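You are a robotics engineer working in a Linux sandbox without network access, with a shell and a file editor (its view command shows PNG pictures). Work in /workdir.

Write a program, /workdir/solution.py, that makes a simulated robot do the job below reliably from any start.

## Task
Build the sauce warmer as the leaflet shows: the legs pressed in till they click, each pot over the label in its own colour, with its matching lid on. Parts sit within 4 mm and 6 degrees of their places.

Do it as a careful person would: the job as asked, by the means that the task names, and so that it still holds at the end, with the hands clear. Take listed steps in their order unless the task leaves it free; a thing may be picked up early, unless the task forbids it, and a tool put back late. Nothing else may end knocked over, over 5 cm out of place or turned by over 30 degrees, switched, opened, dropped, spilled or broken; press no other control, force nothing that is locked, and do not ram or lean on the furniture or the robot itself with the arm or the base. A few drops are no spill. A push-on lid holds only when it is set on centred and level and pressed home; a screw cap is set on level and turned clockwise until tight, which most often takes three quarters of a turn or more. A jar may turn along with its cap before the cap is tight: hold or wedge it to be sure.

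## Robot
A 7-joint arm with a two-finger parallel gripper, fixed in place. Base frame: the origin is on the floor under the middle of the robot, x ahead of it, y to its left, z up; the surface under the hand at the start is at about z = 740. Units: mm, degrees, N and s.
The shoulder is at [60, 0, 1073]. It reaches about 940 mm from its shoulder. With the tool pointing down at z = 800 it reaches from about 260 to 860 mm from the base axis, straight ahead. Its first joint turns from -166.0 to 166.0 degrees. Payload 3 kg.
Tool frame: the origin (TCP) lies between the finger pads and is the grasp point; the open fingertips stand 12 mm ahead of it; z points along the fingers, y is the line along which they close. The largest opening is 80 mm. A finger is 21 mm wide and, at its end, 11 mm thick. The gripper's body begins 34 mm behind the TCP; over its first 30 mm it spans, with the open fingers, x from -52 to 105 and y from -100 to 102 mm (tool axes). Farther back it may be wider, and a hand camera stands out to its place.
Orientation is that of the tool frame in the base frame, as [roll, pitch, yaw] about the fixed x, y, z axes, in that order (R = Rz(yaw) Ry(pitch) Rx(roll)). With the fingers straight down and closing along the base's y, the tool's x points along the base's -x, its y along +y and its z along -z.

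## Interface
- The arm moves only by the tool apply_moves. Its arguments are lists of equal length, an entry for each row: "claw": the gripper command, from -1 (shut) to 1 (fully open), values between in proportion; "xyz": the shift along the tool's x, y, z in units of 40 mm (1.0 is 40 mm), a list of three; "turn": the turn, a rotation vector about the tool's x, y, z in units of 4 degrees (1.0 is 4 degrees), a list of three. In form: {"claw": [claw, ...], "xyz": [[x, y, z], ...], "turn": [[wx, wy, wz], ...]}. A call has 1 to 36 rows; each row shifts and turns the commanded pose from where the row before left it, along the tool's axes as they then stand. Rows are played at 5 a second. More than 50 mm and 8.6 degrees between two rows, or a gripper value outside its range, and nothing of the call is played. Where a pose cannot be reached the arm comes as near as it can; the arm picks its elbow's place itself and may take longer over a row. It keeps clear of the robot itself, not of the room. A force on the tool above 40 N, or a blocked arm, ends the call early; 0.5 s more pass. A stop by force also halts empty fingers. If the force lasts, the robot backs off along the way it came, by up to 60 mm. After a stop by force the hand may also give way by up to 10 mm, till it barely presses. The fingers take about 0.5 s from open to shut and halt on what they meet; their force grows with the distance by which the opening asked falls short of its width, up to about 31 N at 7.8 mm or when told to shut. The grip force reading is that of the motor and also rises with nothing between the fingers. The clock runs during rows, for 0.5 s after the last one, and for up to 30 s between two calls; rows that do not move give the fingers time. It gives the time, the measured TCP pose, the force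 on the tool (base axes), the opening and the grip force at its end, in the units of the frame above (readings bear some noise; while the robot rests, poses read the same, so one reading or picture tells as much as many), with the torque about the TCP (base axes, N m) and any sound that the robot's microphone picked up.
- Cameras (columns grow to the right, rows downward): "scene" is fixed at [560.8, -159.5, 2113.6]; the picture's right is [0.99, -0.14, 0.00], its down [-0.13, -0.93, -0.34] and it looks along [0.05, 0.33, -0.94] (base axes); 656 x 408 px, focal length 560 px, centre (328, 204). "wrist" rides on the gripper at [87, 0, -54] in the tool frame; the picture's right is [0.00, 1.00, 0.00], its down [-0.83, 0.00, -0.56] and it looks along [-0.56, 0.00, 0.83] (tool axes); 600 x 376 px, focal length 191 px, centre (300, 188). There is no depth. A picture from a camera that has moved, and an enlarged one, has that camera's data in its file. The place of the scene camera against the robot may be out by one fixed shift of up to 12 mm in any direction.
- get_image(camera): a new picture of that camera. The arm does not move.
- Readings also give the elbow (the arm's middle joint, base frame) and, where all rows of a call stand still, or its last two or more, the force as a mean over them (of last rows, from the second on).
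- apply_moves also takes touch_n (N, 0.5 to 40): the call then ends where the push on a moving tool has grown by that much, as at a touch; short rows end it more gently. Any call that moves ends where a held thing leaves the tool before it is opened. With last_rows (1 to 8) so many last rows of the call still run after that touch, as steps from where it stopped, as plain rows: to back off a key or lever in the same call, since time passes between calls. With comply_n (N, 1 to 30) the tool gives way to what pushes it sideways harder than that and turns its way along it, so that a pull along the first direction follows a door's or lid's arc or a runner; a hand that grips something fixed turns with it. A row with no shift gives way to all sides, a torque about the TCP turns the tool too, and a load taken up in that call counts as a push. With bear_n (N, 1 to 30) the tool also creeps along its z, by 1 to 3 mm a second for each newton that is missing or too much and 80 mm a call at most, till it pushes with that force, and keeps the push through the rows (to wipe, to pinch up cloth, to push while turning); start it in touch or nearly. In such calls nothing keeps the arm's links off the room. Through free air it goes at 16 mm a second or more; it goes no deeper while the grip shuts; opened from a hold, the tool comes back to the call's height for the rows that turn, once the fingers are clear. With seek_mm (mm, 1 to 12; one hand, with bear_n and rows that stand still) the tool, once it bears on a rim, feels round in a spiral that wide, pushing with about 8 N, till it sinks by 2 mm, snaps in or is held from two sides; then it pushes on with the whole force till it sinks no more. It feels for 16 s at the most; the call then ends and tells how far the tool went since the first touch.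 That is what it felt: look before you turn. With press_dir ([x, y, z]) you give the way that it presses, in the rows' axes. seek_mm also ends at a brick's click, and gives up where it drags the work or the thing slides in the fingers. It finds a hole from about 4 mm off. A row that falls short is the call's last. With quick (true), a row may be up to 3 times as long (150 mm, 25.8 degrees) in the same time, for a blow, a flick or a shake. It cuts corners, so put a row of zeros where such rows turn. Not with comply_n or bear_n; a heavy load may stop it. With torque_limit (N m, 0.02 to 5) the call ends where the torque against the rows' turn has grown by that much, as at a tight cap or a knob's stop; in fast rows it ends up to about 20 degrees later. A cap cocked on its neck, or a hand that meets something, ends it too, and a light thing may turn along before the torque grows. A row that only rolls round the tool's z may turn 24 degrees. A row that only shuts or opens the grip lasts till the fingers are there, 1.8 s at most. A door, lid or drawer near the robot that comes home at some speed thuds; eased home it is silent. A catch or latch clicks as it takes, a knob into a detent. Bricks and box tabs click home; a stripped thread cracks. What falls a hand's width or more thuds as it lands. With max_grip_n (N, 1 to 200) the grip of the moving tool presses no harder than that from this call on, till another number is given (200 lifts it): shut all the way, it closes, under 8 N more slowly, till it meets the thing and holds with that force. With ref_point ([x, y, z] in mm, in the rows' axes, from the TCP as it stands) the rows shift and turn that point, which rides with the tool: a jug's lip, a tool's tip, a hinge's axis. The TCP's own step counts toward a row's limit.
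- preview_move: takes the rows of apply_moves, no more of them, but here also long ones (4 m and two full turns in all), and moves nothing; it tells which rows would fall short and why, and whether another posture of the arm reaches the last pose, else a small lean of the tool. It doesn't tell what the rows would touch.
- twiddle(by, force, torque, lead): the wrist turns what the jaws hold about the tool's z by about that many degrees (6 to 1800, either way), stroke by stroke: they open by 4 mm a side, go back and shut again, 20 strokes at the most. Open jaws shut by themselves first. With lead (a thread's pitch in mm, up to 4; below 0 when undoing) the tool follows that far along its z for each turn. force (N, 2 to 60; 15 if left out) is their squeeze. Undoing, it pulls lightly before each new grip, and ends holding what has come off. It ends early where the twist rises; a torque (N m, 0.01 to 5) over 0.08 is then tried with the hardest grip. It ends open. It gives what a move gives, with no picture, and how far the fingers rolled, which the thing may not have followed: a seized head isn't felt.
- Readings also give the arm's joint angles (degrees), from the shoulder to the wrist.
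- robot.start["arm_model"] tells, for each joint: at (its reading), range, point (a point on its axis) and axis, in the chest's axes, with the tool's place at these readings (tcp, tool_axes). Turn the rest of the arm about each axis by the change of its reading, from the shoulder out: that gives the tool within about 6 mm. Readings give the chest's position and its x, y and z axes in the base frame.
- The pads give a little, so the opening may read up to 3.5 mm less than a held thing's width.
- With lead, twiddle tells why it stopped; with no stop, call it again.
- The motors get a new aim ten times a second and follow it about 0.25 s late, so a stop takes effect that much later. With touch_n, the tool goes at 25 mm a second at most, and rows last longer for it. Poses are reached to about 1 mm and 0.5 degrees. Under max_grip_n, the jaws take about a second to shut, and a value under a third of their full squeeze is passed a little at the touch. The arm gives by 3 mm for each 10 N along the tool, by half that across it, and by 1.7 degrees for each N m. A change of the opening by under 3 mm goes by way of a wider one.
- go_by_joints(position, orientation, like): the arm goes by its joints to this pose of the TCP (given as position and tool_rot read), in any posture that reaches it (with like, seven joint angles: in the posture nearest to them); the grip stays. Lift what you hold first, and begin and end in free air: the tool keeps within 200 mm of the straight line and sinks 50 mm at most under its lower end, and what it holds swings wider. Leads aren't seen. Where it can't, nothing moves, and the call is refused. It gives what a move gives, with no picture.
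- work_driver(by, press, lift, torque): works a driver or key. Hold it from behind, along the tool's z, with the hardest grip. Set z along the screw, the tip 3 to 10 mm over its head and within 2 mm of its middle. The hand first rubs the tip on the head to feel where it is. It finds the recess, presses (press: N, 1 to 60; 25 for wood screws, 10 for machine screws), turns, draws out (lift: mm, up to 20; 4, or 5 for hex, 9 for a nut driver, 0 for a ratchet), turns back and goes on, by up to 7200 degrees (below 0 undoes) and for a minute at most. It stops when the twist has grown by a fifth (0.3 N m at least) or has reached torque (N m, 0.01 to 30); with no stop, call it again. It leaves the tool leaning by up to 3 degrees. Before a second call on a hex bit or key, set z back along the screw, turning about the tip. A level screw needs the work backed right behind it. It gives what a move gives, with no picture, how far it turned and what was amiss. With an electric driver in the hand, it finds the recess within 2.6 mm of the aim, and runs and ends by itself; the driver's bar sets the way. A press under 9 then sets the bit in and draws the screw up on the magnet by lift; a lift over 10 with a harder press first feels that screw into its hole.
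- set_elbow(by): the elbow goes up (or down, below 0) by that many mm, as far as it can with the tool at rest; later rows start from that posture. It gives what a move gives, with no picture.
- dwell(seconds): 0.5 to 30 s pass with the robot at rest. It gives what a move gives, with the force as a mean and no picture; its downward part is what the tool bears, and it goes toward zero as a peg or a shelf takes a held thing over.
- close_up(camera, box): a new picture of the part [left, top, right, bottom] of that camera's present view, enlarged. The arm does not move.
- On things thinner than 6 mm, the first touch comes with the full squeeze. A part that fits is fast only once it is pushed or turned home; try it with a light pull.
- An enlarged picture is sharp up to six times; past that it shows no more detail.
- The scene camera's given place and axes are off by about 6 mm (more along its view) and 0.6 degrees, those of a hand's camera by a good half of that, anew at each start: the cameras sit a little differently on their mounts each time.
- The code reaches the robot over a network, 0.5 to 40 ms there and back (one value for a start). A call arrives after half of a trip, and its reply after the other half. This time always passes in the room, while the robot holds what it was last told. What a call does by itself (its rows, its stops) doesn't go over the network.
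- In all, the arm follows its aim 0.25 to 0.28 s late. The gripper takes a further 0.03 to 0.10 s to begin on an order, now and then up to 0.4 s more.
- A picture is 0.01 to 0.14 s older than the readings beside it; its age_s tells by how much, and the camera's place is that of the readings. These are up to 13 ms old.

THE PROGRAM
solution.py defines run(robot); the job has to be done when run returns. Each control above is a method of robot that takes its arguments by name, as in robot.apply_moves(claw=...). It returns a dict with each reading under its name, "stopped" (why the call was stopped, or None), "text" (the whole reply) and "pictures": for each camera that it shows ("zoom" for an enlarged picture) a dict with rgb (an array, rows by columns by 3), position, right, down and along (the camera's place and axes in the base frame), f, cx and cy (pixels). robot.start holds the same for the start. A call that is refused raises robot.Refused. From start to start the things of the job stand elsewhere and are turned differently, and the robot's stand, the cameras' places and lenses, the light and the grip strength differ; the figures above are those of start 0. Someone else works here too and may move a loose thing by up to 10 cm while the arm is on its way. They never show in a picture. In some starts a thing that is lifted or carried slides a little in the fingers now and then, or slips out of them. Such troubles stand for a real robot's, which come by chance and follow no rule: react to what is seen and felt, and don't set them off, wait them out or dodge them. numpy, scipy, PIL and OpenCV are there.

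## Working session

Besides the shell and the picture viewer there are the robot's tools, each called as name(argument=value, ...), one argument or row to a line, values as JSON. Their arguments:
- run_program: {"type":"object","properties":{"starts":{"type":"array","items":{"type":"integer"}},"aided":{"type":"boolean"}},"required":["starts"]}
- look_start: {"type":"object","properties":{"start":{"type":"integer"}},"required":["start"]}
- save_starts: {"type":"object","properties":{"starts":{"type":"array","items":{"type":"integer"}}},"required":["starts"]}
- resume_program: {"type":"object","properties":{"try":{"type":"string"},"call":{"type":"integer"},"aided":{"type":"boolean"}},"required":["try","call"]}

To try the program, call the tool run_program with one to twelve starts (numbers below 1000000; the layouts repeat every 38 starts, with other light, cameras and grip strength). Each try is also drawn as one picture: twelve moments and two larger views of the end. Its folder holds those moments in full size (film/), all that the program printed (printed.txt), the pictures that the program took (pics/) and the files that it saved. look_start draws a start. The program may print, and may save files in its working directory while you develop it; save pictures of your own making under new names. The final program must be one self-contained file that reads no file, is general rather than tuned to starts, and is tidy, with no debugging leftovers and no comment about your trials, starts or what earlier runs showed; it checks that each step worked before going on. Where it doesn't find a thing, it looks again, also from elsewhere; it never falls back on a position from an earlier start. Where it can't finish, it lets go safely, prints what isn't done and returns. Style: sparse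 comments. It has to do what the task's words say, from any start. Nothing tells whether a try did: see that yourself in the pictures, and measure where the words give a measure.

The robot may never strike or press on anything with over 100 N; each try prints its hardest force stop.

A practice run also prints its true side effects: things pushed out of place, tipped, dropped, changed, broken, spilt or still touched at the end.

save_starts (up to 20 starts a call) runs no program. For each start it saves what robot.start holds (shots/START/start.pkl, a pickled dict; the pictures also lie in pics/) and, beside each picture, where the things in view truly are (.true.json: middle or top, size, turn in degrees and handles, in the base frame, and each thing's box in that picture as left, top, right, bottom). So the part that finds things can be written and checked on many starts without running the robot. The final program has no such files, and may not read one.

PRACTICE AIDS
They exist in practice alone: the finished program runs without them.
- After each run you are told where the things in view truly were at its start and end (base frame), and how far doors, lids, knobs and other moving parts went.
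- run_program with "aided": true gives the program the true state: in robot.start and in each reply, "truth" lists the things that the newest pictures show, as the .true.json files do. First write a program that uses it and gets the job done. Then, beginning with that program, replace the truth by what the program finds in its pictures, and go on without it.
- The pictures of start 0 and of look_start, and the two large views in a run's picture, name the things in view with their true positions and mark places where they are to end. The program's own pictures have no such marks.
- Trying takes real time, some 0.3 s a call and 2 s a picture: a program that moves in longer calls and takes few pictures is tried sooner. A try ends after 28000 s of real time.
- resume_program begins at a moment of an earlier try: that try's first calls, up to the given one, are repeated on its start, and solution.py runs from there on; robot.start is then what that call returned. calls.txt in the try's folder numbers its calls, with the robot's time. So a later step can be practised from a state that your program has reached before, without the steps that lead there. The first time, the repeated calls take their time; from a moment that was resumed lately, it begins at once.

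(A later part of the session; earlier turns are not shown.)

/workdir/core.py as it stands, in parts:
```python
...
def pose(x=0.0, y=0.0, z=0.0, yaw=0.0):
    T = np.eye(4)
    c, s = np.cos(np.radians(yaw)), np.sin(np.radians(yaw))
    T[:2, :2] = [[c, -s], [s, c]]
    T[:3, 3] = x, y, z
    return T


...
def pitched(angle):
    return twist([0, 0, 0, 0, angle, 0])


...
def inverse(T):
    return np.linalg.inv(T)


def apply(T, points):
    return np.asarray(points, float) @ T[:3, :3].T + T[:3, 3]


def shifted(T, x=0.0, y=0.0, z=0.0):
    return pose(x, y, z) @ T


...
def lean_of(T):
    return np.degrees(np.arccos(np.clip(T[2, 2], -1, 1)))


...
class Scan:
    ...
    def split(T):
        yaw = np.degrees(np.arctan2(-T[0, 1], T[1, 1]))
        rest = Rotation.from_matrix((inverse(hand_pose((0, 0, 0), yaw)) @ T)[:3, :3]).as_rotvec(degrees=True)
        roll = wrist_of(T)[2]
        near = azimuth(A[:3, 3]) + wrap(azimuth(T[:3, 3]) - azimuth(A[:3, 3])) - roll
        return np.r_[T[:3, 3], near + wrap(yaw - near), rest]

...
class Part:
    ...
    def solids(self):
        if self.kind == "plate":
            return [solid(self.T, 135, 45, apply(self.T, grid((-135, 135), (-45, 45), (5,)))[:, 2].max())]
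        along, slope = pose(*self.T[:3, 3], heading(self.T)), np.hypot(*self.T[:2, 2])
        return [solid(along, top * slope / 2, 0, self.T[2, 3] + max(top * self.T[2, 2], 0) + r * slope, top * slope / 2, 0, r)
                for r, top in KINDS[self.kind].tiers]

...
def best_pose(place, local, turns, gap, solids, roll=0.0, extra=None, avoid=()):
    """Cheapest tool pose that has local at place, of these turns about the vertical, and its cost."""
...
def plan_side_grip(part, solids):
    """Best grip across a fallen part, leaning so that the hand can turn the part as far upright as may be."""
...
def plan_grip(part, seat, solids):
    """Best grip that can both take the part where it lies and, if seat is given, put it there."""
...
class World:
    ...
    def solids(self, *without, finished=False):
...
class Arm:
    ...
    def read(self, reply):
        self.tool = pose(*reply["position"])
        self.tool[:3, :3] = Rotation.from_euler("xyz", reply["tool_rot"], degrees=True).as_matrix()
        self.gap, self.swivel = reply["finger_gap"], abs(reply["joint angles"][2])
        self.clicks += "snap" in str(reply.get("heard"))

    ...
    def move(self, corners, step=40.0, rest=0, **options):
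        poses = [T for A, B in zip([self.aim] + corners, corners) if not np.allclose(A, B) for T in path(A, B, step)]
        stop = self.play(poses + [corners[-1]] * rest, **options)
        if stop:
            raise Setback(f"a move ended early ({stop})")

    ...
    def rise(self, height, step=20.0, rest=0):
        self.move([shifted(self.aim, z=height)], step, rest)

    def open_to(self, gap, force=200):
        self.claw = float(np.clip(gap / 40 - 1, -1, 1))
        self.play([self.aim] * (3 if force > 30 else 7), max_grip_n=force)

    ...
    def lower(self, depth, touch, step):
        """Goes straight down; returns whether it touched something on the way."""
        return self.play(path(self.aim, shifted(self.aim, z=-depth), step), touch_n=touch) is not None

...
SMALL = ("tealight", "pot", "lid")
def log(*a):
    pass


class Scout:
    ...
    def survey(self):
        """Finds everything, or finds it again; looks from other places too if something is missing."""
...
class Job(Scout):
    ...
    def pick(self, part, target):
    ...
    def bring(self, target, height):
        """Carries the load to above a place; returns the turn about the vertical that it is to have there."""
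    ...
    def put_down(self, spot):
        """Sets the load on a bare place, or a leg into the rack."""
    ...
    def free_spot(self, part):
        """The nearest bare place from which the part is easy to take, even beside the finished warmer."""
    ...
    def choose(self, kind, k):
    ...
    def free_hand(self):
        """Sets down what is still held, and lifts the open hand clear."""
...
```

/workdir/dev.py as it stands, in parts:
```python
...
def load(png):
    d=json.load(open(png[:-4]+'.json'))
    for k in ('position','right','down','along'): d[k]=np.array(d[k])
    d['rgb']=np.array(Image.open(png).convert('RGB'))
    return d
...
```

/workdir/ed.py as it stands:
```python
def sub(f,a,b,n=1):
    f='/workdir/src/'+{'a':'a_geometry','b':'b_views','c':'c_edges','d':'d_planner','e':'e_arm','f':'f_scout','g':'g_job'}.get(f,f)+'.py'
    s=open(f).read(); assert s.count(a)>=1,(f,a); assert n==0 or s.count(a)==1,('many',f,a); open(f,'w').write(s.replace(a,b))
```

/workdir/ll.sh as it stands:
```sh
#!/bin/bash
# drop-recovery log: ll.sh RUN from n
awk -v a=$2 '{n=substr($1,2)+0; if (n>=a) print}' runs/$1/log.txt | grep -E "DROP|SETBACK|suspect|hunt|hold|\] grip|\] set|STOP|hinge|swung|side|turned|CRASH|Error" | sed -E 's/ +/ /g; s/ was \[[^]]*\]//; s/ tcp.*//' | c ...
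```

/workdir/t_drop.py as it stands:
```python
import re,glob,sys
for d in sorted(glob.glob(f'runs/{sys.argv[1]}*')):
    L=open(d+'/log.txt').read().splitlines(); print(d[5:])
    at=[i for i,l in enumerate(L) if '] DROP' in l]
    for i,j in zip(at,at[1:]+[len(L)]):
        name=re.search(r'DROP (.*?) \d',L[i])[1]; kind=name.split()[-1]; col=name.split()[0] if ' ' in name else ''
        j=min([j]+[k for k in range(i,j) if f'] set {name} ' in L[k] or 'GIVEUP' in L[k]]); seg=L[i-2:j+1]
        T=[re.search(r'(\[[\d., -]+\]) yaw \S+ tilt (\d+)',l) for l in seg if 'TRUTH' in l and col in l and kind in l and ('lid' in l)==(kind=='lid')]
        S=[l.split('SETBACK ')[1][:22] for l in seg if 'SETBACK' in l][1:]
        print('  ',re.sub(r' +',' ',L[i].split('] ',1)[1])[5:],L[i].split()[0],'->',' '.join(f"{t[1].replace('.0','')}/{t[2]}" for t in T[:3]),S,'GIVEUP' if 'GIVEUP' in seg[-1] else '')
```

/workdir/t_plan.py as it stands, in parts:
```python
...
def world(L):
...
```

View /workdir/tmp/h.png

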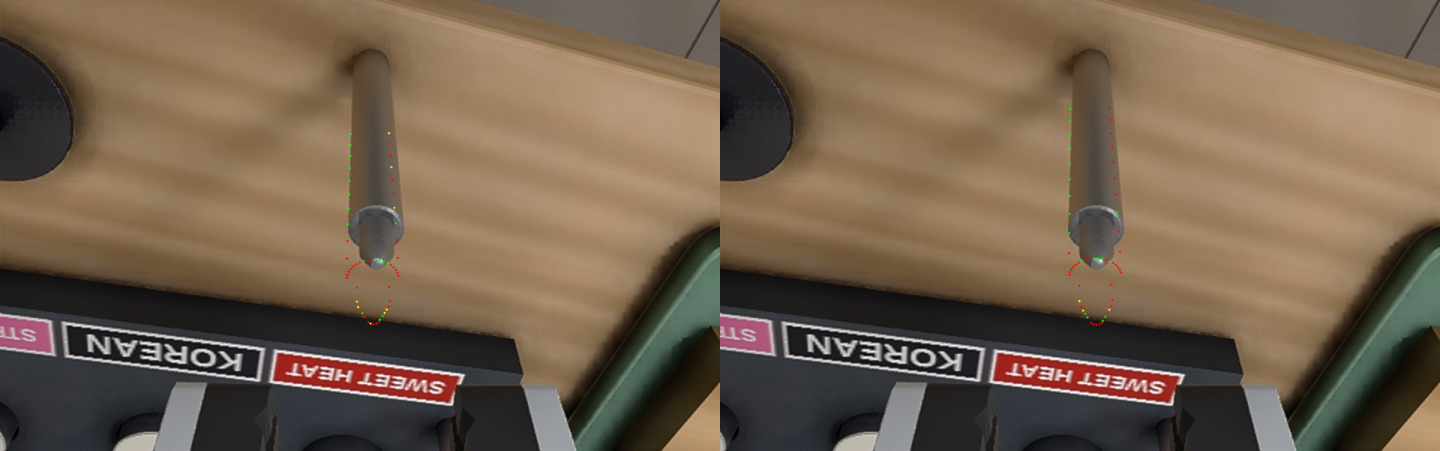

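```bash
cd /workdir && python3 - <<'E'
from ed import sub
sub('g','''                search = 16
''','''                search = 16 if part.kind in SMALL else 8
''')
sub('d','(2, 3, 5, 2, 2, 0)','(4, 4, 4, 2, 2, 0)')
sub('d','''def plan_leg_upturn(''','''def lying_legs(spot):
    return [Part("leg", "", spot @ pose(z=6, yaw=yaw) @ pitched(90) @ pose(z=-52)) for yaw in range(0, 360, 30)]


def plan_leg_upturn(''')
sub('d','''    for yaw in range(0, 360, 30):
        T = spot @ pose(z=6, yaw=yaw) @ pitched(90) @ pose(z=-52)
        cost, tool = best_pose(T, inverse(held), (0,), gap, solids)
        options.append((cost + plan_side_grip(Part("leg", "", T), solids)[0], tool))
''','''    for leg in lying_legs(spot):
        cost, tool = best_pose(leg.T, inverse(held), (0,), gap, solids)
        options.append((cost + 3 * plan_side_grip(leg, solids)[0], tool))
''')
sub('d','''                cost += 1.5 * np.mean([max(110 - cv2.pointPolygonTest(table, T[:2, 3].tolist(), True), 0) for T in poses])''','''                cost += 1.5 * brink(table, poses[:, :2, 3]).mean()''')
sub('d','''def route(''','''def brink(table, places):
    """How far these places reach into the strip along the table's edge."""
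    return np.array([max(110 - cv2.pointPolygonTest(table, xy.tolist(), True), 0) for xy in places])


def route(''')
sub('g','''        cost = np.linalg.norm(spots - part.T[:2, 3], axis=1) + 6 * np.maximum(90 - room, 0) + 3 * np.maximum(abs(reach - 500) - 150, 0)
''','''        cost = np.linalg.norm(spots - part.T[:2, 3], axis=1) + 6 * np.maximum(90 - room, 0)
        cost += 3 * np.maximum(abs(reach - 500) - 150, 0) + (6 if part.kind == "leg" else 2) * brink(world.table, spots)
''')
sub('g','''            if plan_grip(Part(part.kind, "", spot), None, solids)[0] < 2 and plan_grip(part, spot, world.solids(part))[1]:
                return spot
''','''            there = lying_legs(spot) if part.kind == "leg" else [Part(part.kind, "", spot)]
            if any(plan_grip(p, None, solids)[0] < 2 for p in there) and plan_grip(part, spot, world.solids(part))[1]:
                return spot
''')
E
python3 build.py devlog.py x_slip.py; sed -i 's/for d in sorted(glob.glob(f.runs\/{sys.argv\[1\]}\*.)):/for d in sorted(sum((glob.glob(f"runs\/{a}*") for a in sys.argv[1:]),[])):/' t_lg2.py; python3 t_lg2.py 043_start176 043_start179 043_start180 043_start182
```

```text
176 161 off 10 old 0.26 | 0.80 [ 1.1 -0.1 -0.4] -1 4
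176 168 off 14 old 0.27 | 0.74 [ 0.9 -0.1 -0.4] -1 4
176 175 off 514 old 0.13 | 0.18 [-141.7 -535.2    2.8] 2 5
176 313 off 48 old 0.20 | 0.43 [ 8.2 -8.7 -0.7] 7 5
176 339 off 10 old 0.29 | 0.60 [-6.1  9.8 -3.5] 25 4
179 126 off 13 old 0.23 | 0.72 [0.8 0.6 0.1] -1 4
179 135 off 41 old 0.33 | 0.68 [0.9 0.5 0. ] -1 4
179 206 off 324 old 0.77 | 0.37 [ 115.  -285.7  -32.5] 8 4
179 329 off 10 old 0.30 | 0.75 [0.8 0.5 0.2] -1 4
180 140 off 3 old 0.89 | 0.89 [ 0.8 -0.3 -0.4] -1 4
180 382 off 8 old 0.51 | 0.85 [ 0.4 -0.1  0.1] -0 4
180 403 off 14 old 0.87 | 0.87 [ 0.5 -0.2 -0.4] -1 4
180 535 off 2 old 0.74 | 0.75 [ 0.5  0.4 -0.7] -1 4
180 543 off 151 old 0.20 | 0.30 [112.5 -87.7  -8.1] 1 5
182 115 off 4 old 0.76 | 0.76 [ 0.1  0.9 -1.3] -0 4
182 155 off 1 old 0.90 | 0.89 [ 1.  -0.4 -1.1] 0 4
```

run_program(
  starts=[178,180,181,184,185,186],
  aided=true,
)

```text
start 178: the program ran to its end; ended at 534 s after 321 calls; force stops 0; side effects: none; picture: runs/046_start178/film.png
truly, at the start (base frame, mm): slate base middle [610.0, -15.0, 751.0], turned 170.0 degrees; warmer plate middle [609.0, 306.0, 758.0], turned 3.0 degrees; tealight middle [755.0, -176.0, 748.0], turned -76.0 degrees; red sauce pot middle [443.0, -177.0, 765.0], turned 13.0 degrees; red pot lid middle [645.0, -529.0, 755.0], turned 8.0 degrees; tealight middle [511.0, -312.0, 752.0], turned 170.0 degrees; black sauce pot middle [818.0, -418.0, 765.0], turned 157.0 degrees; black pot lid middle [522.0, -415.0, 759.0], turned -60.0 degrees; tealight middle [666.0, -304.0, 752.0], turned -123.0 degrees; pink sauce pot middle [571.0, -160.0, 765.0], turned -29.0 degrees; pink pot lid middle [608.0, -424.0, 759.0], turned -141.0 degrees; warmer leg middle [525.0, 192.0, 800.0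], turned 93.0 degrees; warmer leg middle [585.0, 195.0, 800.0], turned 93.0 degrees; warmer leg middle [645.0, 198.0, 800.0], turned 93.0 degrees; warmer leg middle [705.0, 202.0, 800.0], turned 93.0 degrees; green pot tray middle [605.0, -355.0, 747.0], turned -90.0 degrees
truly, at the end (base frame, mm): slate base middle [611.0, -15.0, 751.0], turned 170.0 degrees; warmer plate middle [609.0, 306.0, 758.0], turned 3.0 degrees; tealight middle [529.0, -9.0, 764.0], turned -61.0 degrees; red sauce pot middle [443.0, -177.0, 765.0], turned 13.0 degrees; red pot lid middle [645.0, -529.0, 755.0], turned 8.0 degrees; tealight middle [691.0, -37.0, 764.0], turned -160.0 degrees; black sauce pot middle [818.0, -418.0, 765.0], turned 157.0 degrees; black pot lid middle [522.0, -415.0, 759.0], turned -61.0 degrees; tealight middle [609.0, -23.0, 764.0], turned -98.0 degrees; pink sauce pot middle [571.0, -160.0, 765.0], turned -29.0 degrees; pink pot lid middle [608.0, -424.0, 759.0], turned -141.0 degrees; warmer leg middle [737.0, -12.0, 800.0], turned 70.0 degrees; warmer leg middle [585.0, 195.0, 800.0], turned 93.0 degrees; warmer leg middle [506.0, 494.0, 746.0], turned 45.0 degrees; warmer leg middle [705.0, 202.0, 800.0], turned 93.0 degrees; green leg tray middle [611.0, 271.0, 753.0], turned -87.0 degrees
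gave up ('leg', 1)
Not done: leg 2, leg 3, leg 4

start 180: the program ran to its end; ended at 518 s after 305 calls; force stops 0; side effects: none; picture: runs/046_start180/film.png
truly, at the start (base frame, mm): slate base middle [369.0, 381.0, 751.0], turned -42.0 degrees; warmer plate middle [137.0, 633.0, 758.0], turned 53.0 degrees; tealight middle [418.0, 535.0, 748.0], turned 107.0 degrees; red sauce pot middle [648.0, 226.0, 769.0], turned 136.0 degrees; red pot lid middle [489.0, 134.0, 759.0], turned 138.0 degrees; tealight middle [526.0, 465.0, 748.0], turned 3.0 degrees; black sauce pot middle [809.0, 157.0, 765.0], turned -101.0 degrees; black pot lid middle [599.0, 388.0, 755.0], turned -59.0 degrees; tealight middle [761.0, 307.0, 748.0], turned -148.0 degrees; pink sauce pot middle [710.0, 16.0, 765.0], turned -109.0 degrees; pink pot lid middle [603.0, 76.0, 759.0], turned -141.0 degrees; warmer leg middle [171.0, 495.0, 800.0], turned 143.0 degrees; warmer leg middle [207.0, 543.0, 800.0], turned 143.0 degrees; warmer leg middle [243.0, 591.0, 800.0], turned 143.0 degrees; warmer leg middle [279.0, 639.0, 800.0], turned 143.0 degrees; green pot tray middle [608.0, 177.0, 747.0], turned -45.0 degrees
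truly, at the end (base frame, mm): slate base middle [369.0, 381.0, 751.0], turned -42.0 degrees; warmer plate middle [137.0, 633.0, 758.0], turned 53.0 degrees; tealight middle [313.0, 441.0, 764.0], turned 110.0 degrees; red sauce pot middle [648.0, 226.0, 769.0], turned 136.0 degrees; red pot lid middle [489.0, 134.0, 759.0], turned 138.0 degrees; tealight middle [374.0, 387.0, 764.0], turned 7.0 degrees; black sauce pot middle [809.0, 157.0, 765.0], turned -101.0 degrees; black pot lid middle [599.0, 388.0, 755.0], turned -59.0 degrees; tealight middle [436.0, 333.0, 764.0], turned -129.0 degrees; pink sauce pot middle [710.0, 16.0, 765.0], turned -109.0 degrees; pink pot lid middle [603.0, 76.0, 759.0], turned -141.0 degrees; warmer leg middle [-60.0, 706.0, 746.0], turned -86.0 degrees; warmer leg middle [207.0, 543.0, 800.0], turned 143.0 degrees; warmer leg middle [243.0, 591.0, 800.0], turned 143.0 degrees; warmer leg middle [279.0, 639.0, 800.0], turned 143.0 degrees; green leg tray middle [165.0, 612.0, 753.0], turned -37.0 degrees
gave up ('leg', 0)
Not done: leg 1, leg 2, leg 3, leg 4

start 181: the program ran to its end; ended at 474 s after 321 calls; force stops 0; side effects: none; picture: runs/046_start181/film.png
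truly, at the start (base frame, mm): slate base middle [359.0, 536.0, 751.0], turned 45.0 degrees; warmer plate middle [127.0, 728.0, 758.0], turned 48.0 degrees; tealight middle [736.0, 425.0, 748.0], turned 109.0 degrees; red sauce pot middle [760.0, 176.0, 765.0], turned 158.0 degrees; red pot lid middle [487.0, 200.0, 759.0], turned -50.0 degrees; tealight middle [670.0, 228.0, 752.0], turned 161.0 degrees; black sauce pot middle [733.0, 298.0, 769.0], turned -118.0 degrees; black pot lid middle [544.0, 522.0, 755.0], turned -85.0 degrees; tealight middle [669.0, 96.0, 748.0], turned -170.0 degrees; pink sauce pot middle [396.0, 384.0, 765.0], turned -48.0 degrees; pink pot lid middle [406.0, 278.0, 755.0], turned 103.0 degrees; warmer leg middle [148.0, 588.0, 800.0], turned 138.0 degrees; warmer leg middle [188.0, 632.0, 800.0], turned 138.0 degrees; warmer leg middle [228.0, 677.0, 800.0], turned 138.0 degrees; warmer leg middle [268.0, 721.0, 800.0], turned 138.0 degrees; green leg tray middle [153.0, 705.0, 753.0], turned -42.0 degrees
truly, at the end (base frame, mm): slate base middle [359.0, 536.0, 751.0], turned 45.0 degrees; warmer plate middle [127.0, 728.0, 758.0], turned 48.0 degrees; tealight middle [411.0, 600.0, 764.0], turned 134.0 degrees; red sauce pot middle [760.0, 176.0, 765.0], turned 158.0 degrees; red pot lid middle [487.0, 200.0, 759.0], turned -50.0 degrees; tealight middle [294.0, 485.0, 764.0], turned -154.0 degrees; black sauce pot middle [733.0, 298.0, 769.0], turned -118.0 degrees; black pot lid middle [544.0, 522.0, 755.0], turned -85.0 degrees; tealight middle [352.0, 543.0, 764.0], turned -115.0 degrees; pink sauce pot middle [396.0, 384.0, 765.0], turned -48.0 degrees; pink pot lid middle [406.0, 278.0, 755.0], turned 103.0 degrees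; warmer leg middle [288.0, 431.0, 800.0], turned -82.0 degrees; warmer leg middle [241.0, 479.0, 800.0], turned 135.0 degrees; warmer leg middle [419.0, 723.0, 746.0], turned -115.0 degrees; warmer leg middle [465.0, 605.0, 800.0], turned 119.0 degrees; warmer leaflet middle [616.0, 692.0, 873.0], turned -45.0 degrees
gave up ('leg', 3)
Not done: leg 4

start 184: the program ran to its end; ended at 539 s after 340 calls; force stops 0; side effects: none; picture: runs/046_start184/film.png
truly, at the start (base frame, mm): slate base middle [391.0, 434.0, 751.0], turned -137.0 degrees; warmer plate middle [213.0, 650.0, 758.0], turned 46.0 degrees; tealight middle [614.0, 112.0, 752.0], turned -132.0 degrees; red sauce pot middle [863.0, 289.0, 765.0], turned 3.0 degrees; red pot lid middle [610.0, 412.0, 755.0], turned -161.0 degrees; tealight middle [734.0, 290.0, 752.0], turned 54.0 degrees; black sauce pot middle [652.0, 173.0, 769.0], turned -147.0 degrees; black pot lid middle [449.0, 282.0, 755.0], turned -28.0 degrees; tealight middle [456.0, 183.0, 748.0], turned 103.0 degrees; pink sauce pot middle [673.0, -35.0, 765.0], turned 4.0 degrees; pink pot lid middle [750.0, 28.0, 755.0], turned -147.0 degrees; warmer leg middle [229.0, 509.0, 800.0], turned 136.0 degrees; warmer leg middle [271.0, 552.0, 800.0], turned 136.0 degrees; warmer leg middle [313.0, 595.0, 800.0], turned 136.0 degrees; warmer leg middle [355.0, 637.0, 800.0], turned 136.0 degrees; green pot tray middle [679.0, 177.0, 747.0], turned -45.0 degrees
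truly, at the end (base frame, mm): slate base middle [391.0, 434.0, 751.0], turned -137.0 degrees; warmer plate middle [213.0, 650.0, 758.0], turned 46.0 degrees; tealight middle [396.0, 427.0, 764.0], turned -89.0 degrees; red sauce pot middle [863.0, 289.0, 765.0], turned 3.0 degrees; red pot lid middle [610.0, 412.0, 755.0], turned -161.0 degrees; tealight middle [457.0, 482.0, 764.0], turned 82.0 degrees; black sauce pot middle [652.0, 173.0, 769.0], turned -147.0 degrees; black pot lid middle [449.0, 282.0, 755.0], turned -28.0 degrees; tealight middle [336.0, 372.0, 764.0], turned 131.0 degrees; pink sauce pot middle [673.0, -35.0, 765.0], turned 4.0 degrees; pink pot lid middle [750.0, 28.0, 755.0], turned -147.0 degrees; warmer leg middle [327.0, 563.0, 750.0], turned 139.0 degrees; warmer leg middle [283.0, 369.0, 800.0], turned 126.0 degrees; warmer leg middle [263.0, 447.0, 746.0], turned -24.0 degrees; warmer leg middle [511.0, 486.0, 800.0], turned 128.0 degrees; green leg tray middle [238.0, 626.0, 753.0], turned -44.0 degrees
gave up ('leg', 3)
Not done: leg 4

start 185: the program ran to its end; ended at 590 s after 361 calls; force stops 0; side effects: none; picture: runs/046_start185/film.png
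truly, at the start (base frame, mm): slate base middle [502.0, 391.0, 751.0], turned 142.0 degrees; warmer plate middle [206.0, 584.0, 758.0], turned 44.0 degrees; tealight middle [742.0, -45.0, 748.0], turned -1.0 degrees; red sauce pot middle [779.0, 89.0, 769.0], turned -75.0 degrees; red pot lid middle [742.0, 184.0, 759.0], turned 135.0 degrees; tealight middle [393.0, 306.0, 748.0], turned -145.0 degrees; black sauce pot middle [901.0, 159.0, 765.0], turned 17.0 degrees; black pot lid middle [547.0, 83.0, 759.0], turned -39.0 degrees; tealight middle [501.0, 200.0, 748.0], turned -157.0 degrees; pink sauce pot middle [696.0, 30.0, 769.0], turned 140.0 degrees; pink pot lid middle [610.0, 150.0, 759.0], turned -105.0 degrees; warmer leg middle [217.0, 443.0, 800.0], turned 134.0 degrees; warmer leg middle [260.0, 484.0, 800.0], turned 134.0 degrees; warmer leg middle [304.0, 525.0, 800.0], turned 134.0 degrees; warmer leg middle [347.0, 567.0, 800.0], turned 134.0 degrees; green pot tray middle [679.0, 106.0, 747.0], turned -45.0 degrees
truly, at the end (base frame, mm): slate base middle [502.0, 391.0, 751.0], turned 142.0 degrees; warmer plate middle [206.0, 584.0, 758.0], turned 44.0 degrees; tealight middle [433.0, 434.0, 764.0], turned 51.0 degrees; red sauce pot middle [779.0, 89.0, 769.0], turned -75.0 degrees; red pot lid middle [742.0, 184.0, 759.0], turned 135.0 degrees; tealight middle [561.0, 332.0, 764.0], turned -153.0 degrees; black sauce pot middle [901.0, 159.0, 765.0], turned 17.0 degrees; black pot lid middle [547.0, 83.0, 759.0], turned -39.0 degrees; tealight middle [496.0, 384.0, 764.0], turned -139.0 degrees; pink sauce pot middle [696.0, 30.0, 769.0], turned 140.0 degrees; pink pot lid middle [610.0, 150.0, 759.0], turned -105.0 degrees; warmer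 leg middle [615.0, 334.0, 800.0], turned 97.0 degrees; warmer leg middle [573.0, 281.0, 800.0], turned 96.0 degrees; warmer leg middle [420.0, 488.0, 800.0], turned 121.0 degrees; warmer leg middle [304.0, 324.0, 746.0], turned -54.0 degrees; green leg tray middle [230.0, 559.0, 753.0], turned -46.0 degrees
gave up ('leg', 3)
Not done: leg 4

start 186: the program ran to its end; ended at 291 s after 202 calls; force stops 0; side effects: none; picture: runs/046_start186/film.png
truly, at the start (base frame, mm): slate base middle [531.0, 208.0, 751.0], turned 54.0 degrees; warmer plate middle [214.0, 575.0, 758.0], turned 35.0 degrees; tealight middle [597.0, -92.0, 748.0], turned -100.0 degrees; red sauce pot middle [710.0, -25.0, 769.0], turned -137.0 degrees; red pot lid middle [796.0, 93.0, 759.0], turned -137.0 degrees; tealight middle [490.0, 417.0, 748.0], turned -107.0 degrees; black sauce pot middle [837.0, 216.0, 765.0], turned 146.0 degrees; black pot lid middle [576.0, 43.0, 759.0], turned -37.0 degrees; tealight middle [731.0, 144.0, 752.0], turned 33.0 degrees; pink sauce pot middle [889.0, 1.0, 765.0], turned 7.0 degrees; pink pot lid middle [677.0, 54.0, 759.0], turned -10.0 degrees; warmer leg middle [203.0, 433.0, 800.0], turned 125.0 degrees; warmer leg middle [252.0, 467.0, 800.0], turned 125.0 degrees; warmer leg middle [301.0, 501.0, 800.0], turned 125.0 degrees; warmer leg middle [350.0, 536.0, 800.0], turned 125.0 degrees; green pot tray middle [714.0, 71.0, 747.0], turned -45.0 degrees
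truly, at the end (base frame, mm): slate base middle [531.0, 208.0, 751.0], turned 54.0 degrees; warmer plate middle [214.0, 575.0, 758.0], turned 35.0 degrees; tealight middle [572.0, 278.0, 764.0], turned -61.0 degrees; red sauce pot middle [710.0, -25.0, 769.0], turned -137.0 degrees; red pot lid middle [796.0, 93.0, 759.0], turned -137.0 degrees; tealight middle [476.0, 145.0, 764.0], turned -133.0 degrees; black sauce pot middle [837.0, 216.0, 765.0], turned 146.0 degrees; black pot lid middle [576.0, 43.0, 759.0], turned -37.0 degrees; tealight middle [524.0, 212.0, 764.0], turned 47.0 degrees; pink sauce pot middle [889.0, 1.0, 765.0], turned 7.0 degrees; pink pot lid middle [677.0, 54.0, 759.0], turned -10.0 degrees; warmer leg middle [662.0, 390.0, 746.0], turned -126.0 degrees; warmer leg middle [478.0, 93.0, 800.0], turned 69.0 degrees; warmer leg middle [570.0, 333.0, 800.0], turned 93.0 degrees; warmer leg middle [625.0, 293.0, 800.0], turned 89.0 degrees; warmer leaflet middle [740.0, 502.0, 873.0], turned -44.0 degrees
Done.
```

```bash
cd /workdir && python3 t_drop.py 046 | cut -c1-230; grep -E "set leg|pressed|pin leg|hold leg|DROP|SETBACK|STOP|heard|snap" runs/046_start186/log.txt | sed -E 's/ +/ /g' | cut -c1-120 | head -40
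```

```text
046_start178
   leg 3 of 12 [677.62 87.69 873. ] [116 -> [722, 79, 746]/90 [724, 81, 746]/90 [518, 480, 746]/90 ["the leg isn't where it", "the leg isn't where it", "the leg isn't where it", "the leg isn't where it"] GIVEUP
046_start180
   leg 2 of 6 [237.38 457.3 870.7 ] [97 -> [268, 433, 768]/90 [-38, 710, 746]/90 [-18, 709, 746]/90 ["the leg isn't where it", "the leg isn't where it", "the leg isn't where it", "the leg isn't where it"] GIVEUP
046_start181
   leg 5 of 9 [268.59 454.32 871.1 ] [103 -> [275, 423, 768]/90 [272, 421, 768]/90 [496, 420, 792]/0 [] 
   leg 5 of 11 [386.37 629.71 882.5 ] [178 -> [414, 708, 750]/86 [419, 723, 746]/90 [] 
046_start184
   leg 2 of 10 [317.62 519.18 871.7 ] [102 -> [327, 563, 750]/90 [312, 597, 800]/4 [] 
   leg 3 of 10 [297.37 480.77 872.5 ] [168 -> [263, 447, 746]/90 [] 
046_start185
   leg 3 of 7 [372.61 460.45 872.4 ] [155 -> [284, 399, 754]/101 [281, 396, 753]/101 [324, 340, 746]/90 ["the leg isn't where it", "the leg isn't where it", "the leg isn't where it", "the leg isn't where it"] GIVEUP
046_start186
   leg 15 of 17 [624.44 291.95 872.6 ] [132 -> [655, 381, 746]/90 [662, 390, 746]/90 [] 
[88 117s] pin leg 0.87 [252.39 466.85 748. ] [ 1.86 -1.14] 34.53
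[97 130s] hold leg 0.85 [ 0.55 -0.43 0.33] [ 0.03 -0.44 -0. ]
[101 134s] set leg True [ 0.01 0.49 13.03] False
[102 137s] HEARD snap
[102 137s] pressed leg [0.11 0.49 0.43] True
[105 140s] pin leg 0.78 [478.5 92.01 748. ] [0.07 0.22] 13.80
[107 144s] pin leg 0.82 [301.59 500.87 748. ] [ 1.63 -1.13] 34.53
[116 158s] hold leg 0.90 [ 0.43 -0.47 0.59] [ 0.05 -0.34 0. ]
[120 162s] HEARD snap
[120 162s] set leg True [-0.39 0.43 0.59] True
[123 166s] pin leg 0.80 [423.85 132.32 748. ] [0.46 0.25] 18.80
[125 170s] pin leg 0.91 [202.98 432.51 748. ] [ 1.89 -1.47] 34.53
[132 182s] DROP leg 15 of 17 [624.44 291.95 872.6 ]
[132 182s] SETBACK dropped on purpose
[167 245s] pin leg 0.86 [350.71 534.87 748. ] [ 1.41 -1.31] 34.66
[175 257s] hold leg 0.78 [ 0.93 -0.6 0.4 ] [ 0.07 -0.72 -0. ]
[179 262s] HEARD snap
[179 262s] set leg True [-0.62 0.83 0.49] True
[182 265s] pin leg 0.75 [625.31 291.8 748. ] [-0.17 -0.2 ] 24.02
[185 269s] pin leg 0.76 [423.77 132.05 747.86] [ 0.15 -0.35] -0.00
[195 283s] hold leg 0.76 [-1.04 -0.32 2.05] [-0.03 0.83 -0. ]
[199 288s] HEARD snap
[199 288s] set leg True [-0. 0.33 1.9 ] True
[202 291s] pin leg 0.80 [570.27 332.24 748. ] [-0.07 -0.05] -21.25
```

```bash
cd /workdir && ./ll.sh 046_start178 116 22; echo; ./ll.sh 046_start185 155 20; echo;  ./ll.sh 046_start180 97 8; echo; ./ll.sh 046_start184 168 400 | tail -5
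```

```text
[116 156s] DROP leg 3 of 12 [677.62 87.69 873. ]
[116 156s] SETBACK dropped on purpose
[133 179s] suspect leg 0.88 [721.94 84.97] 742.00
[139 191s] hunt leg 0.66 [725.1 82.02 744.53] 89.49 -53.59
[139 191s] grip leg 3.00 tilt -0.00 [582.1 62.44] 30
[146 208s] side grip [-0.63 -0.04 -0.88] gap 10.90
[150 219s] turned up 89.49 [ 0.01 0.01 -1.78] [517.85 480.06 740. ]
[152 223s] grip leg 0.56 tilt -22.00 [ 684.69 -165.49] 30
[157 235s] side grip [ 0.21 -0.76 -1.55] gap 10.70
[162 246s] turned up 0.09 [-0.18 -0.67 -4.03] [517.85 480.06 740. ]
[164 249s] grip leg 0.22 tilt -0.00 [577.39 1.36] 28
[167 254s] SETBACK the leg isn't where it was
[187 279s] suspect leg 0.91 [523.51 468.92] 742.00
[193 292s] hunt leg 0.73 [528.08 465.67 744.97] 88.97 -59.07
[193 292s] grip leg 1.48 tilt 37.00 [572.39 82.43] 30
[199 309s] side grip [ 0.87 -0.13 1.01] gap 10.70
[203 320s] turned up 0.25 [-0.29 0.28 -4.33] [496.85 480.06 740. ]
[205 324s] grip leg 0.20 tilt -0.00 [563.13 -2.3 ] 28
[208 329s] SETBACK the leg isn't where it was
[229 356s] suspect leg 0.89 [482.61 495.01] 742.00
[235 369s] hunt leg 0.59 [484.09 497.12 745.39] 88.70 133.33
[235 369s] suspect leg 0.52 [ 271.85 -218.94] 742.00

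[155 203s] DROP leg 3 of 7 [372.61 460.45 872.4 ]
[155 203s] SETBACK dropped on purpose
[173 225s] suspect leg 0.86 [279.56 399.56] 742.00
[179 237s] hunt leg 0.60 [282.03 395.87 753.21] 101.72 -45.57
[179 237s] grip leg 3.00 tilt -0.00 [378.54 -75.15] 30
[184 250s] side grip [ 0.51 -0.4 0.77] gap 11.10
[188 257s] turned up 90.12 [-0.21 0.28 1.7 ] [325.25 338.82 740. ]
[190 261s] grip leg 0.43 tilt -22.00 [ 384.44 -114.55] 30
[195 270s] side grip [-0.83 0.57 -0.07] gap 11.10
[200 280s] turned up 0.20 [-0.75 0.53 -1.29] [325.25 338.82 740. ]
[202 283s] grip leg 0.02 tilt -0.00 [345.64 1.94] 28
[205 287s] SETBACK the leg isn't where it was
[225 311s] suspect leg 0.88 [299.7 320.81] 742.00
[231 323s] hunt leg 0.70 [297.34 318.63 744.94] 89.82 -143.58
[231 323s] grip leg 3.00 tilt -0.00 [ 329.67 -163.1 ] 30
[236 338s] side grip [ 0.51 -0.58 -0.26] gap 10.80
[240 352s] turned up 89.72 [ 0.57 0.04 -0.96] [346.25 317.82 740. ]
[242 355s] grip leg 0.52 tilt -22.00 [ 389.45 -118.23] 30
[247 368s] side grip [-0.12 0.03 -0.01] gap 11.00
[252 379s] turned up 0.10 [-1.36 0.17 -3.7 ] [325.25 338.82 740. ]

[97 127s] DROP leg 2 of 6 [237.38 457.3 870.7 ]
[97 127s] SETBACK dropped on purpose
[114 149s] suspect leg 0.84 [264.64 435.49] 762.00
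[123 163s] hunt leg 0.86 [268.7 433.21 767.1 ] 89.53 -32.94
[123 163s] grip leg 5.82 tilt -15.00 [405.17 -86.08] 30
[130 207s] side grip [ 0.97 -0.23 0.49] gap 10.90
[135 218s] turned up 90.33 [ 0.27 1.55 -0.03] [-38.56 708.2 740. ]
[137 221s] grip leg 0.50 tilt -22.00 [558.34 10.41] 30

[308 482s] SETBACK the fingers met something above the leg
[324 507s] suspect leg 0.91 [264.11 446.63] 742.00
[333 521s] hunt leg 0.67 [263.19 446.16 746.21] 89.54 -113.81
[333 521s] grip leg 32.07 tilt 30.00 [510.94 -0.58] 22
[337 534s] SETBACK the fingers met something above the leg
```

```bash
cd /workdir && python3 - <<'E'
import glob,re
for d in sorted(glob.glob('runs/045*')+glob.glob('runs/046*')):
    L=open(d+'/log.txt').read().splitlines()
    for i,l in enumerate(L):
        if 'turned up 0' in l:
            g=[x for x in L[:i] if '] grip leg' in x][-1]; s=[x for x in L[:i] if 'side grip' in x][-1]; p=[x for x in L[i:] if 'pin leg' in x][0]
            f=lambda x:re.sub(r' +',' ',x.split('] ',1)[1])
            print(d[5:8],d[-3:],l.split()[0],f(g)[9:24],'|',f(s)[10:],'|',f(l)[15:36],'|',f(p)[:13])
E
```

```text
045 175 [187 1.60 tilt -22.0 | [0.7 0.51 0.18] gap 11.00 | [0.11 0.26 0.32] [289 | pin leg 0.89 
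045 175 [245 0.77 tilt 37.00 | [-1.15 -0.04 0.08] gap 11.20 | [-0.09 -0.07 0.16] [2 | pin leg 0.31 
045 178 [170 4.56 tilt -22.0 | [-0.93 -0.33 1.12] gap 10.50 | [-0.64 1.19 0.03] [49 | pin leg 0.75 
045 181 [239 0.50 tilt -22.0 | [ 0.82 -0.22 0.27] gap 10.70 | [-0.22 0.36 -0.86] [4 | pin leg 0.84 
045 181 [316 0.43 tilt 22.00 | [ 0.66 0.43 -0.62] gap 10.70 | [ 0.09 -0.7 0.86] [49 | pin leg 0.82 
046 178 [162 0.56 tilt -22.0 | [ 0.21 -0.76 -1.55] gap 10.70 | [-0.18 -0.67 -4.03] [ | pin leg 0.34 
046 178 [203 1.48 tilt 37.00 | [ 0.87 -0.13 1.01] gap 10.70 | [-0.29 0.28 -4.33] [4 | pin leg 0.12 
046 178 [270 0.65 tilt 37.00 | [0.39 0.19 1.32] gap 10.70 | [ 0.42 0.34 -2.96] [5 | pin leg 0.35 
046 178 [313 0.65 tilt 37.00 | [-0.34 -1. -0.59] gap 10.90 | [ 1.07 0.35 -4.94] [5 | pin leg 0.33 
046 180 [146 0.50 tilt -22.0 | [ 1.33 0.65 -1.33] gap 10.60 | [-0.45 -0.35 -5.13] [ | pin leg 0.33 
046 180 [188 1.16 tilt 37.00 | [-0.25 0.62 0.04] gap 10.60 | [-0.16 0.37 -4.45] [- | pin leg 0.15 
046 180 [230 0.71 tilt 37.00 | [ 1.66 0.17 -2.72] gap 10.70 | [-0.73 0.39 -4.83] [- | pin leg 0.33 
046 180 [297 0.69 tilt 37.00 | [ 1.27 -0.07 -0.96] gap 10.60 | [-1.07 -0.51 -3.52] [ | pin leg 0.33 
046 181 [135 3.65 tilt -22.0 | [0.4 1.21 0.49] gap 10.90 | [-0.1 -0.42 0.11] [49 | pin leg 0.80 
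046 185 [200 0.43 tilt -22.0 | [-0.83 0.57 -0.07] gap 11.10 | [-0.75 0.53 -1.29] [3 | pin leg 0.16 
046 185 [252 0.52 tilt -22.0 | [-0.12 0.03 -0.01] gap 11.00 | [-1.36 0.17 -3.7 ] [3 | pin leg 0.13 
046 185 [302 0.52 tilt -22.0 | [ 0.9 0.21 -0.29] gap 10.90 | [-0.01 -0.61 -3.23] [ | pin leg 0.15 
046 185 [353 0.52 tilt -22.0 | [ 0.33 0.12 -0.04] gap 10.90 | [-0.32 -0.16 -3.72] [ | pin leg 0.18 
```

```bash
cd /workdir && sed -n '194,203p' runs/046_start185/calls.txt | cut -c1-150; cat > solution.py <<'E'
def run(robot):
    for k in range(9):
        r=robot.get_image(camera='wrist') if k in(0,8) else robot.get_image(camera='scene')
        print(r['position'],r['tool_rot'],r['finger_gap'],r['grip_force'],[(t['centre'],t['tilt']) for t in r['truth'] if t['name']=='warmer leg' and t['centre'][1]<420 and t['centre'][0]<420])
        if k==1: break
E
```

```text
194 268.2 s apply_moves
195 269.6 s apply_moves
196 270.9 s apply_moves
197 271.7 s set_elbow
198 276.5 s apply_moves
199 277.8 s apply_moves
200 280.2 s apply_moves
201 281.5 s apply_moves
202 283.4 s apply_moves
203 284.4 s set_elbow
```

resume_program(
  try="046_start185",
  call=199,
  aided=true,
)

```text
start 185: the program crashed; ended at 279 s after 1 calls; force stops 0; side effects: none; picture: runs/047_start185/film.png
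truly, at the start (base frame, mm): slate base middle [502.0, 391.0, 751.0], turned 142.0 degrees; warmer plate middle [206.0, 584.0, 758.0], turned 44.0 degrees; tealight middle [742.0, -45.0, 748.0], turned -1.0 degrees; red sauce pot middle [779.0, 89.0, 769.0], turned -75.0 degrees; red pot lid middle [742.0, 184.0, 759.0], turned 135.0 degrees; tealight middle [393.0, 306.0, 748.0], turned -145.0 degrees; black sauce pot middle [901.0, 159.0, 765.0], turned 17.0 degrees; black pot lid middle [547.0, 83.0, 759.0], turned -39.0 degrees; tealight middle [501.0, 200.0, 748.0], turned -157.0 degrees; pink sauce pot middle [696.0, 30.0, 769.0], turned 140.0 degrees; pink pot lid middle [610.0, 150.0, 759.0], turned -105.0 degrees; warmer leg middle [217.0, 443.0, 800.0], turned 134.0 degrees; warmer leg middle [260.0, 484.0, 800.0], turned 134.0 degrees; warmer leg middle [304.0, 525.0, 800.0], turned 134.0 degrees; warmer leg middle [347.0, 567.0, 800.0], turned 134.0 degrees; green pot tray middle [679.0, 106.0, 747.0], turned -45.0 degrees
truly, at the end (base frame, mm): slate base middle [502.0, 391.0, 751.0], turned 142.0 degrees; warmer plate middle [206.0, 584.0, 758.0], turned 44.0 degrees; red pot lid middle [742.0, 184.0, 759.0], turned 135.0 degrees; black sauce pot middle [901.0, 159.0, 765.0], turned 17.0 degrees; black pot lid middle [547.0, 83.0, 759.0], turned -39.0 degrees; pink sauce pot middle [696.0, 30.0, 769.0], turned 140.0 degrees; pink pot lid middle [610.0, 150.0, 759.0], turned -105.0 degrees; warmer leg middle [615.0, 334.0, 800.0], turned 97.0 degrees; warmer leg middle [572.0, 281.0, 800.0], turned 97.0 degrees; warmer leg middle [421.0, 488.0, 800.0], turned 121.0 degrees; warmer leg middle [324.0, 419.0, 746.0], turned -169.0 degrees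; green leg tray middle [230.0, 559.0, 753.0], turned -46.0 degrees; warmer leaflet middle [631.0, 555.0, 873.0], turned -45.0 degrees; green pot tray middle [679.0, 106.0, 747.0], turned -45.0 degrees
Traceback (most recent call last):
  File "solution.py", line 4, in run
    print(r['position'],r['tool_rot'],r['finger_gap'],r['grip_force'],[(t['centre'],t['tilt']) for t in r['truth'] if t['name']=='warmer leg' and t['centre'][1]<420 and t['centre'][0]<420])
          ~^^^^^^^^^^^^
KeyError: 'position'
```

```bash
cd /workdir && cat > x_stand.py <<'E'


# lays a leg on the table and stands it up again, several times, printing its true lean
def _tell(j,what):
    r=j.arm.robot.get_image(camera='wrist'); T=j.arm.tool@j.held; c=apply(T,(0,0,52))
    t=min((t for t in r.get('truth') or [] if t['name']=='warmer leg'),key=lambda t:np.linalg.norm(c-t['centre']),default=None)
    log('TELL',what,'lean %.0f'%lean_of(T),None if t is None else (t['tilt'],np.round(t['centre']-c).tolist()),'gap',j.arm.gap)
_lift=Job.lift
def _lift2(j,part,held):
    if part.fallen: j.held=held; _tell(j,'gripped')
    _lift(j,part,held)
    if part.fallen: _tell(j,'lifted')
Job.lift=_lift2
_lower=Arm.lower
def _lower2(a,depth,touch,step):
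    on=JOB.load is not None and JOB.load.fallen
    if on: _tell(JOB,'hover')
    r=_lower(a,depth,touch,step)
    if on: _tell(JOB,'down')
    return r
Arm.lower=_lower2
def _build(j):
    global JOB; JOB=j; j.survey(); w=j.world; rng=np.random.default_rng(1)
    leg=j.choose('leg',0)[1]; spot=j.free_spot(leg); j.pick(leg,spot)
    for n in range(4):
        try:
            j.bring(spot,30); j.arm.lower(40,3,3); T=j.arm.tool@j.held; a=j.arm
            a.open_to(30); j.load=None; a.rise(60); a.claw=-1; yaw=rng.uniform(0,360)
            d=pose(yaw=yaw)[:3,0]; H=a.aim.copy(); H[:3,3]=T[:3,3]+(0,0,150)-35*d
            a.move([H],10,2); a.move([shifted(H,z=-52)],10,1); a.move([shifted(H,*(44*d[:2]),-52)],3,4); a.rise(80); a.claw=1; leg.T=None
            leg.bound_for=None; j.survey(); j.pick(leg,spot); log('TELL OK')
        except Setback as s:
            log('TELL SETBACK',s); j.free_hand(); leg.T=None; j.survey()
            try: j.pick(leg,spot)
            except Exception as s: log('TELL END',s); return False
    j.put_down(spot); return True
Job.build=_build
E
python3 build.py devlog.py x_stand.py
```

```text
(no output)
```

run_program(
  starts=[185,180],
  aided=true,
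)

```text
start 185: the program ran to its end; ended at 397 s after 219 calls; force stops 0; side effects: none; picture: runs/048_start185/film.png
truly, at the start (base frame, mm): slate base middle [502.0, 391.0, 751.0], turned 142.0 degrees; warmer plate middle [206.0, 584.0, 758.0], turned 44.0 degrees; tealight middle [742.0, -45.0, 748.0], turned -1.0 degrees; red sauce pot middle [779.0, 89.0, 769.0], turned -75.0 degrees; red pot lid middle [742.0, 184.0, 759.0], turned 135.0 degrees; tealight middle [393.0, 306.0, 748.0], turned -145.0 degrees; black sauce pot middle [901.0, 159.0, 765.0], turned 17.0 degrees; black pot lid middle [547.0, 83.0, 759.0], turned -39.0 degrees; tealight middle [501.0, 200.0, 748.0], turned -157.0 degrees; pink sauce pot middle [696.0, 30.0, 769.0], turned 140.0 degrees; pink pot lid middle [610.0, 150.0, 759.0], turned -105.0 degrees; warmer leg middle [217.0, 443.0, 800.0], turned 134.0 degrees; warmer leg middle [260.0, 484.0, 800.0], turned 134.0 degrees; warmer leg middle [304.0, 525.0, 800.0], turned 134.0 degrees; warmer leg middle [347.0, 567.0, 800.0], turned 134.0 degrees; green pot tray middle [679.0, 106.0, 747.0], turned -45.0 degrees
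truly, at the end (base frame, mm): slate base middle [502.0, 391.0, 751.0], turned 142.0 degrees; warmer plate middle [206.0, 584.0, 758.0], turned 44.0 degrees; red sauce pot middle [779.0, 89.0, 769.0], turned -75.0 degrees; red pot lid middle [742.0, 184.0, 759.0], turned 135.0 degrees; tealight middle [393.0, 306.0, 748.0], turned -145.0 degrees; black pot lid middle [547.0, 83.0, 759.0], turned -39.0 degrees; tealight middle [501.0, 200.0, 748.0], turned -157.0 degrees; pink sauce pot middle [696.0, 30.0, 769.0], turned 140.0 degrees; pink pot lid middle [610.0, 150.0, 759.0], turned -105.0 degrees; warmer leg middle [-28.0, 656.0, 746.0], turned 88.0 degrees; warmer leg middle [117.0, 715.0, 746.0], turned 85.0 degrees; warmer leg middle [304.0, 525.0, 800.0], turned 134.0 degrees; warmer leg middle [347.0, 567.0, 800.0], turned 134.0 degrees; green leg tray middle [230.0, 559.0, 753.0], turned -46.0 degrees; green napkin middle [335.0, 887.0, 755.0]; teal t-shirt middle [-82.0, 950.0, 742.0]
Not done: tealight 1, tealight 2, tealight 3, leg 1, leg 2, leg 3, leg 4, plate 1, red pot 1, black pot 2, pink pot 3, red lid 1, black lid 2, pink lid 3

start 180: the program ran to its end; ended at 253 s after 148 calls; force stops 0; side effects: none; picture: runs/048_start180/film.png
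truly, at the start (base frame, mm): slate base middle [369.0, 381.0, 751.0], turned -42.0 degrees; warmer plate middle [137.0, 633.0, 758.0], turned 53.0 degrees; tealight middle [418.0, 535.0, 748.0], turned 107.0 degrees; red sauce pot middle [648.0, 226.0, 769.0], turned 136.0 degrees; red pot lid middle [489.0, 134.0, 759.0], turned 138.0 degrees; tealight middle [526.0, 465.0, 748.0], turned 3.0 degrees; black sauce pot middle [809.0, 157.0, 765.0], turned -101.0 degrees; black pot lid middle [599.0, 388.0, 755.0], turned -59.0 degrees; tealight middle [761.0, 307.0, 748.0], turned -148.0 degrees; pink sauce pot middle [710.0, 16.0, 765.0], turned -109.0 degrees; pink pot lid middle [603.0, 76.0, 759.0], turned -141.0 degrees; warmer leg middle [171.0, 495.0, 800.0], turned 143.0 degrees; warmer leg middle [207.0, 543.0, 800.0], turned 143.0 degrees; warmer leg middle [243.0, 591.0, 800.0], turned 143.0 degrees; warmer leg middle [279.0, 639.0, 800.0], turned 143.0 degrees; green pot tray middle [608.0, 177.0, 747.0], turned -45.0 degrees
truly, at the end (base frame, mm): slate base middle [369.0, 381.0, 751.0], turned -42.0 degrees; warmer plate middle [137.0, 633.0, 758.0], turned 53.0 degrees; tealight middle [418.0, 535.0, 748.0], turned 107.0 degrees; red sauce pot middle [648.0, 226.0, 769.0], turned 136.0 degrees; red pot lid middle [489.0, 134.0, 759.0], turned 138.0 degrees; tealight middle [526.0, 465.0, 748.0], turned 3.0 degrees; black sauce pot middle [809.0, 157.0, 765.0], turned -101.0 degrees; black pot lid middle [599.0, 388.0, 755.0], turned -59.0 degrees; tealight middle [761.0, 307.0, 748.0], turned -148.0 degrees; pink sauce pot middle [710.0, 16.0, 765.0], turned -109.0 degrees; pink pot lid middle [603.0, 76.0, 759.0], turned -141.0 degrees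; warmer leg middle [-59.0, 706.0, 746.0], turned 95.0 degrees; warmer leg middle [207.0, 543.0, 800.0], turned 143.0 degrees; warmer leg middle [243.0, 591.0, 800.0], turned 143.0 degrees; warmer leg middle [279.0, 639.0, 800.0], turned 143.0 degrees; green leg tray middle [165.0, 612.0, 753.0], turned -37.0 degrees
Not done: tealight 1, tealight 2, tealight 3, leg 1, leg 2, leg 3, leg 4, plate 1, red pot 1, black pot 2, pink pot 3, red lid 1, black lid 2, pink lid 3
```

```bash
cd /workdir && grep -hE "TELL|\] grip|turned up" runs/048_start185/log.txt runs/048_start180/log.txt | sed -E 's/ +/ /g' | cut -c1-110 | head -60
```

```text
[29 40s] grip leg 0.02 tilt -0.00 [383.63 1.94] 28
[77 133s] grip leg 0.02 tilt -0.00 [437.85 -0.68] 28
[86 152s] TELL OK
[139 257s] grip leg 13.21 tilt -15.00 [538.99 -79.24] 30
[146 271s] TELL gripped lean 80 (81, [-2.0, -1.0, 1.0]) gap 10.90
[148 273s] TELL lifted lean 80 (81, [-1.0, -0.0, 0.0]) gap 10.90
[152 279s] TELL hover lean 0 (13, [-5.0, -1.0, -1.0]) gap 10.90
[154 281s] TELL down lean 0 (13, [-5.0, -1.0, -0.0]) gap 10.90
[154 281s] turned up 0.33 [ 0.18 -0.87 0.18] [ 94.18 738.48 740. ]
[156 284s] grip leg 0.02 tilt -0.00 [653.03 2.35] 28
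[159 289s] TELL SETBACK the leg isn't where it was
[199 363s] grip leg 0.49 tilt -22.00 [ 689.9 -109.04] 30
[206 377s] TELL gripped lean 89 (90, [-1.0, -0.0, 1.0]) gap 10.80
[208 378s] TELL lifted lean 89 (90, [-0.0, 0.0, 0.0]) gap 10.80
[212 384s] TELL hover lean 0 (26, [-10.0, 1.0, 2.0]) gap 10.80
[214 386s] TELL down lean 0 (26, [-9.0, 1.0, 2.0]) gap 10.80
[214 386s] turned up 0.02 [ 0.06 -0.5 -3.93] [ 94.18 717.48 740. ]
[216 390s] grip leg 0.02 tilt -0.00 [632.11 2.27] 28
[219 397s] TELL END the leg isn't where it was
[29 39s] grip leg 0.02 tilt -0.00 [422.6 -0.01] 28
[86 150s] grip leg 0.65 tilt 37.00 [665.04 -71.52] 30
[94 166s] TELL gripped lean 89 (90, [-0.0, -1.0, 1.0]) gap 11.00
[96 167s] TELL lifted lean 89 (90, [-0.0, -0.0, 1.0]) gap 11.00
[101 174s] TELL hover lean 0 (29, [12.0, 1.0, 4.0]) gap 10.90
[103 177s] TELL down lean 0 (29, [11.0, 1.0, 4.0]) gap 10.90
[103 177s] turned up 0.09 [-1.43 -0.25 -4.72] [-38.64 708.22 740. ]
[105 180s] grip leg 0.01 tilt -0.00 [628.89 -2.07] 28
[108 185s] TELL SETBACK the leg isn't where it was
[143 241s] grip leg 0.74 tilt 37.00 [674.38 -69.63] 30
[148 253s] TELL END the fingers met something above the leg
```

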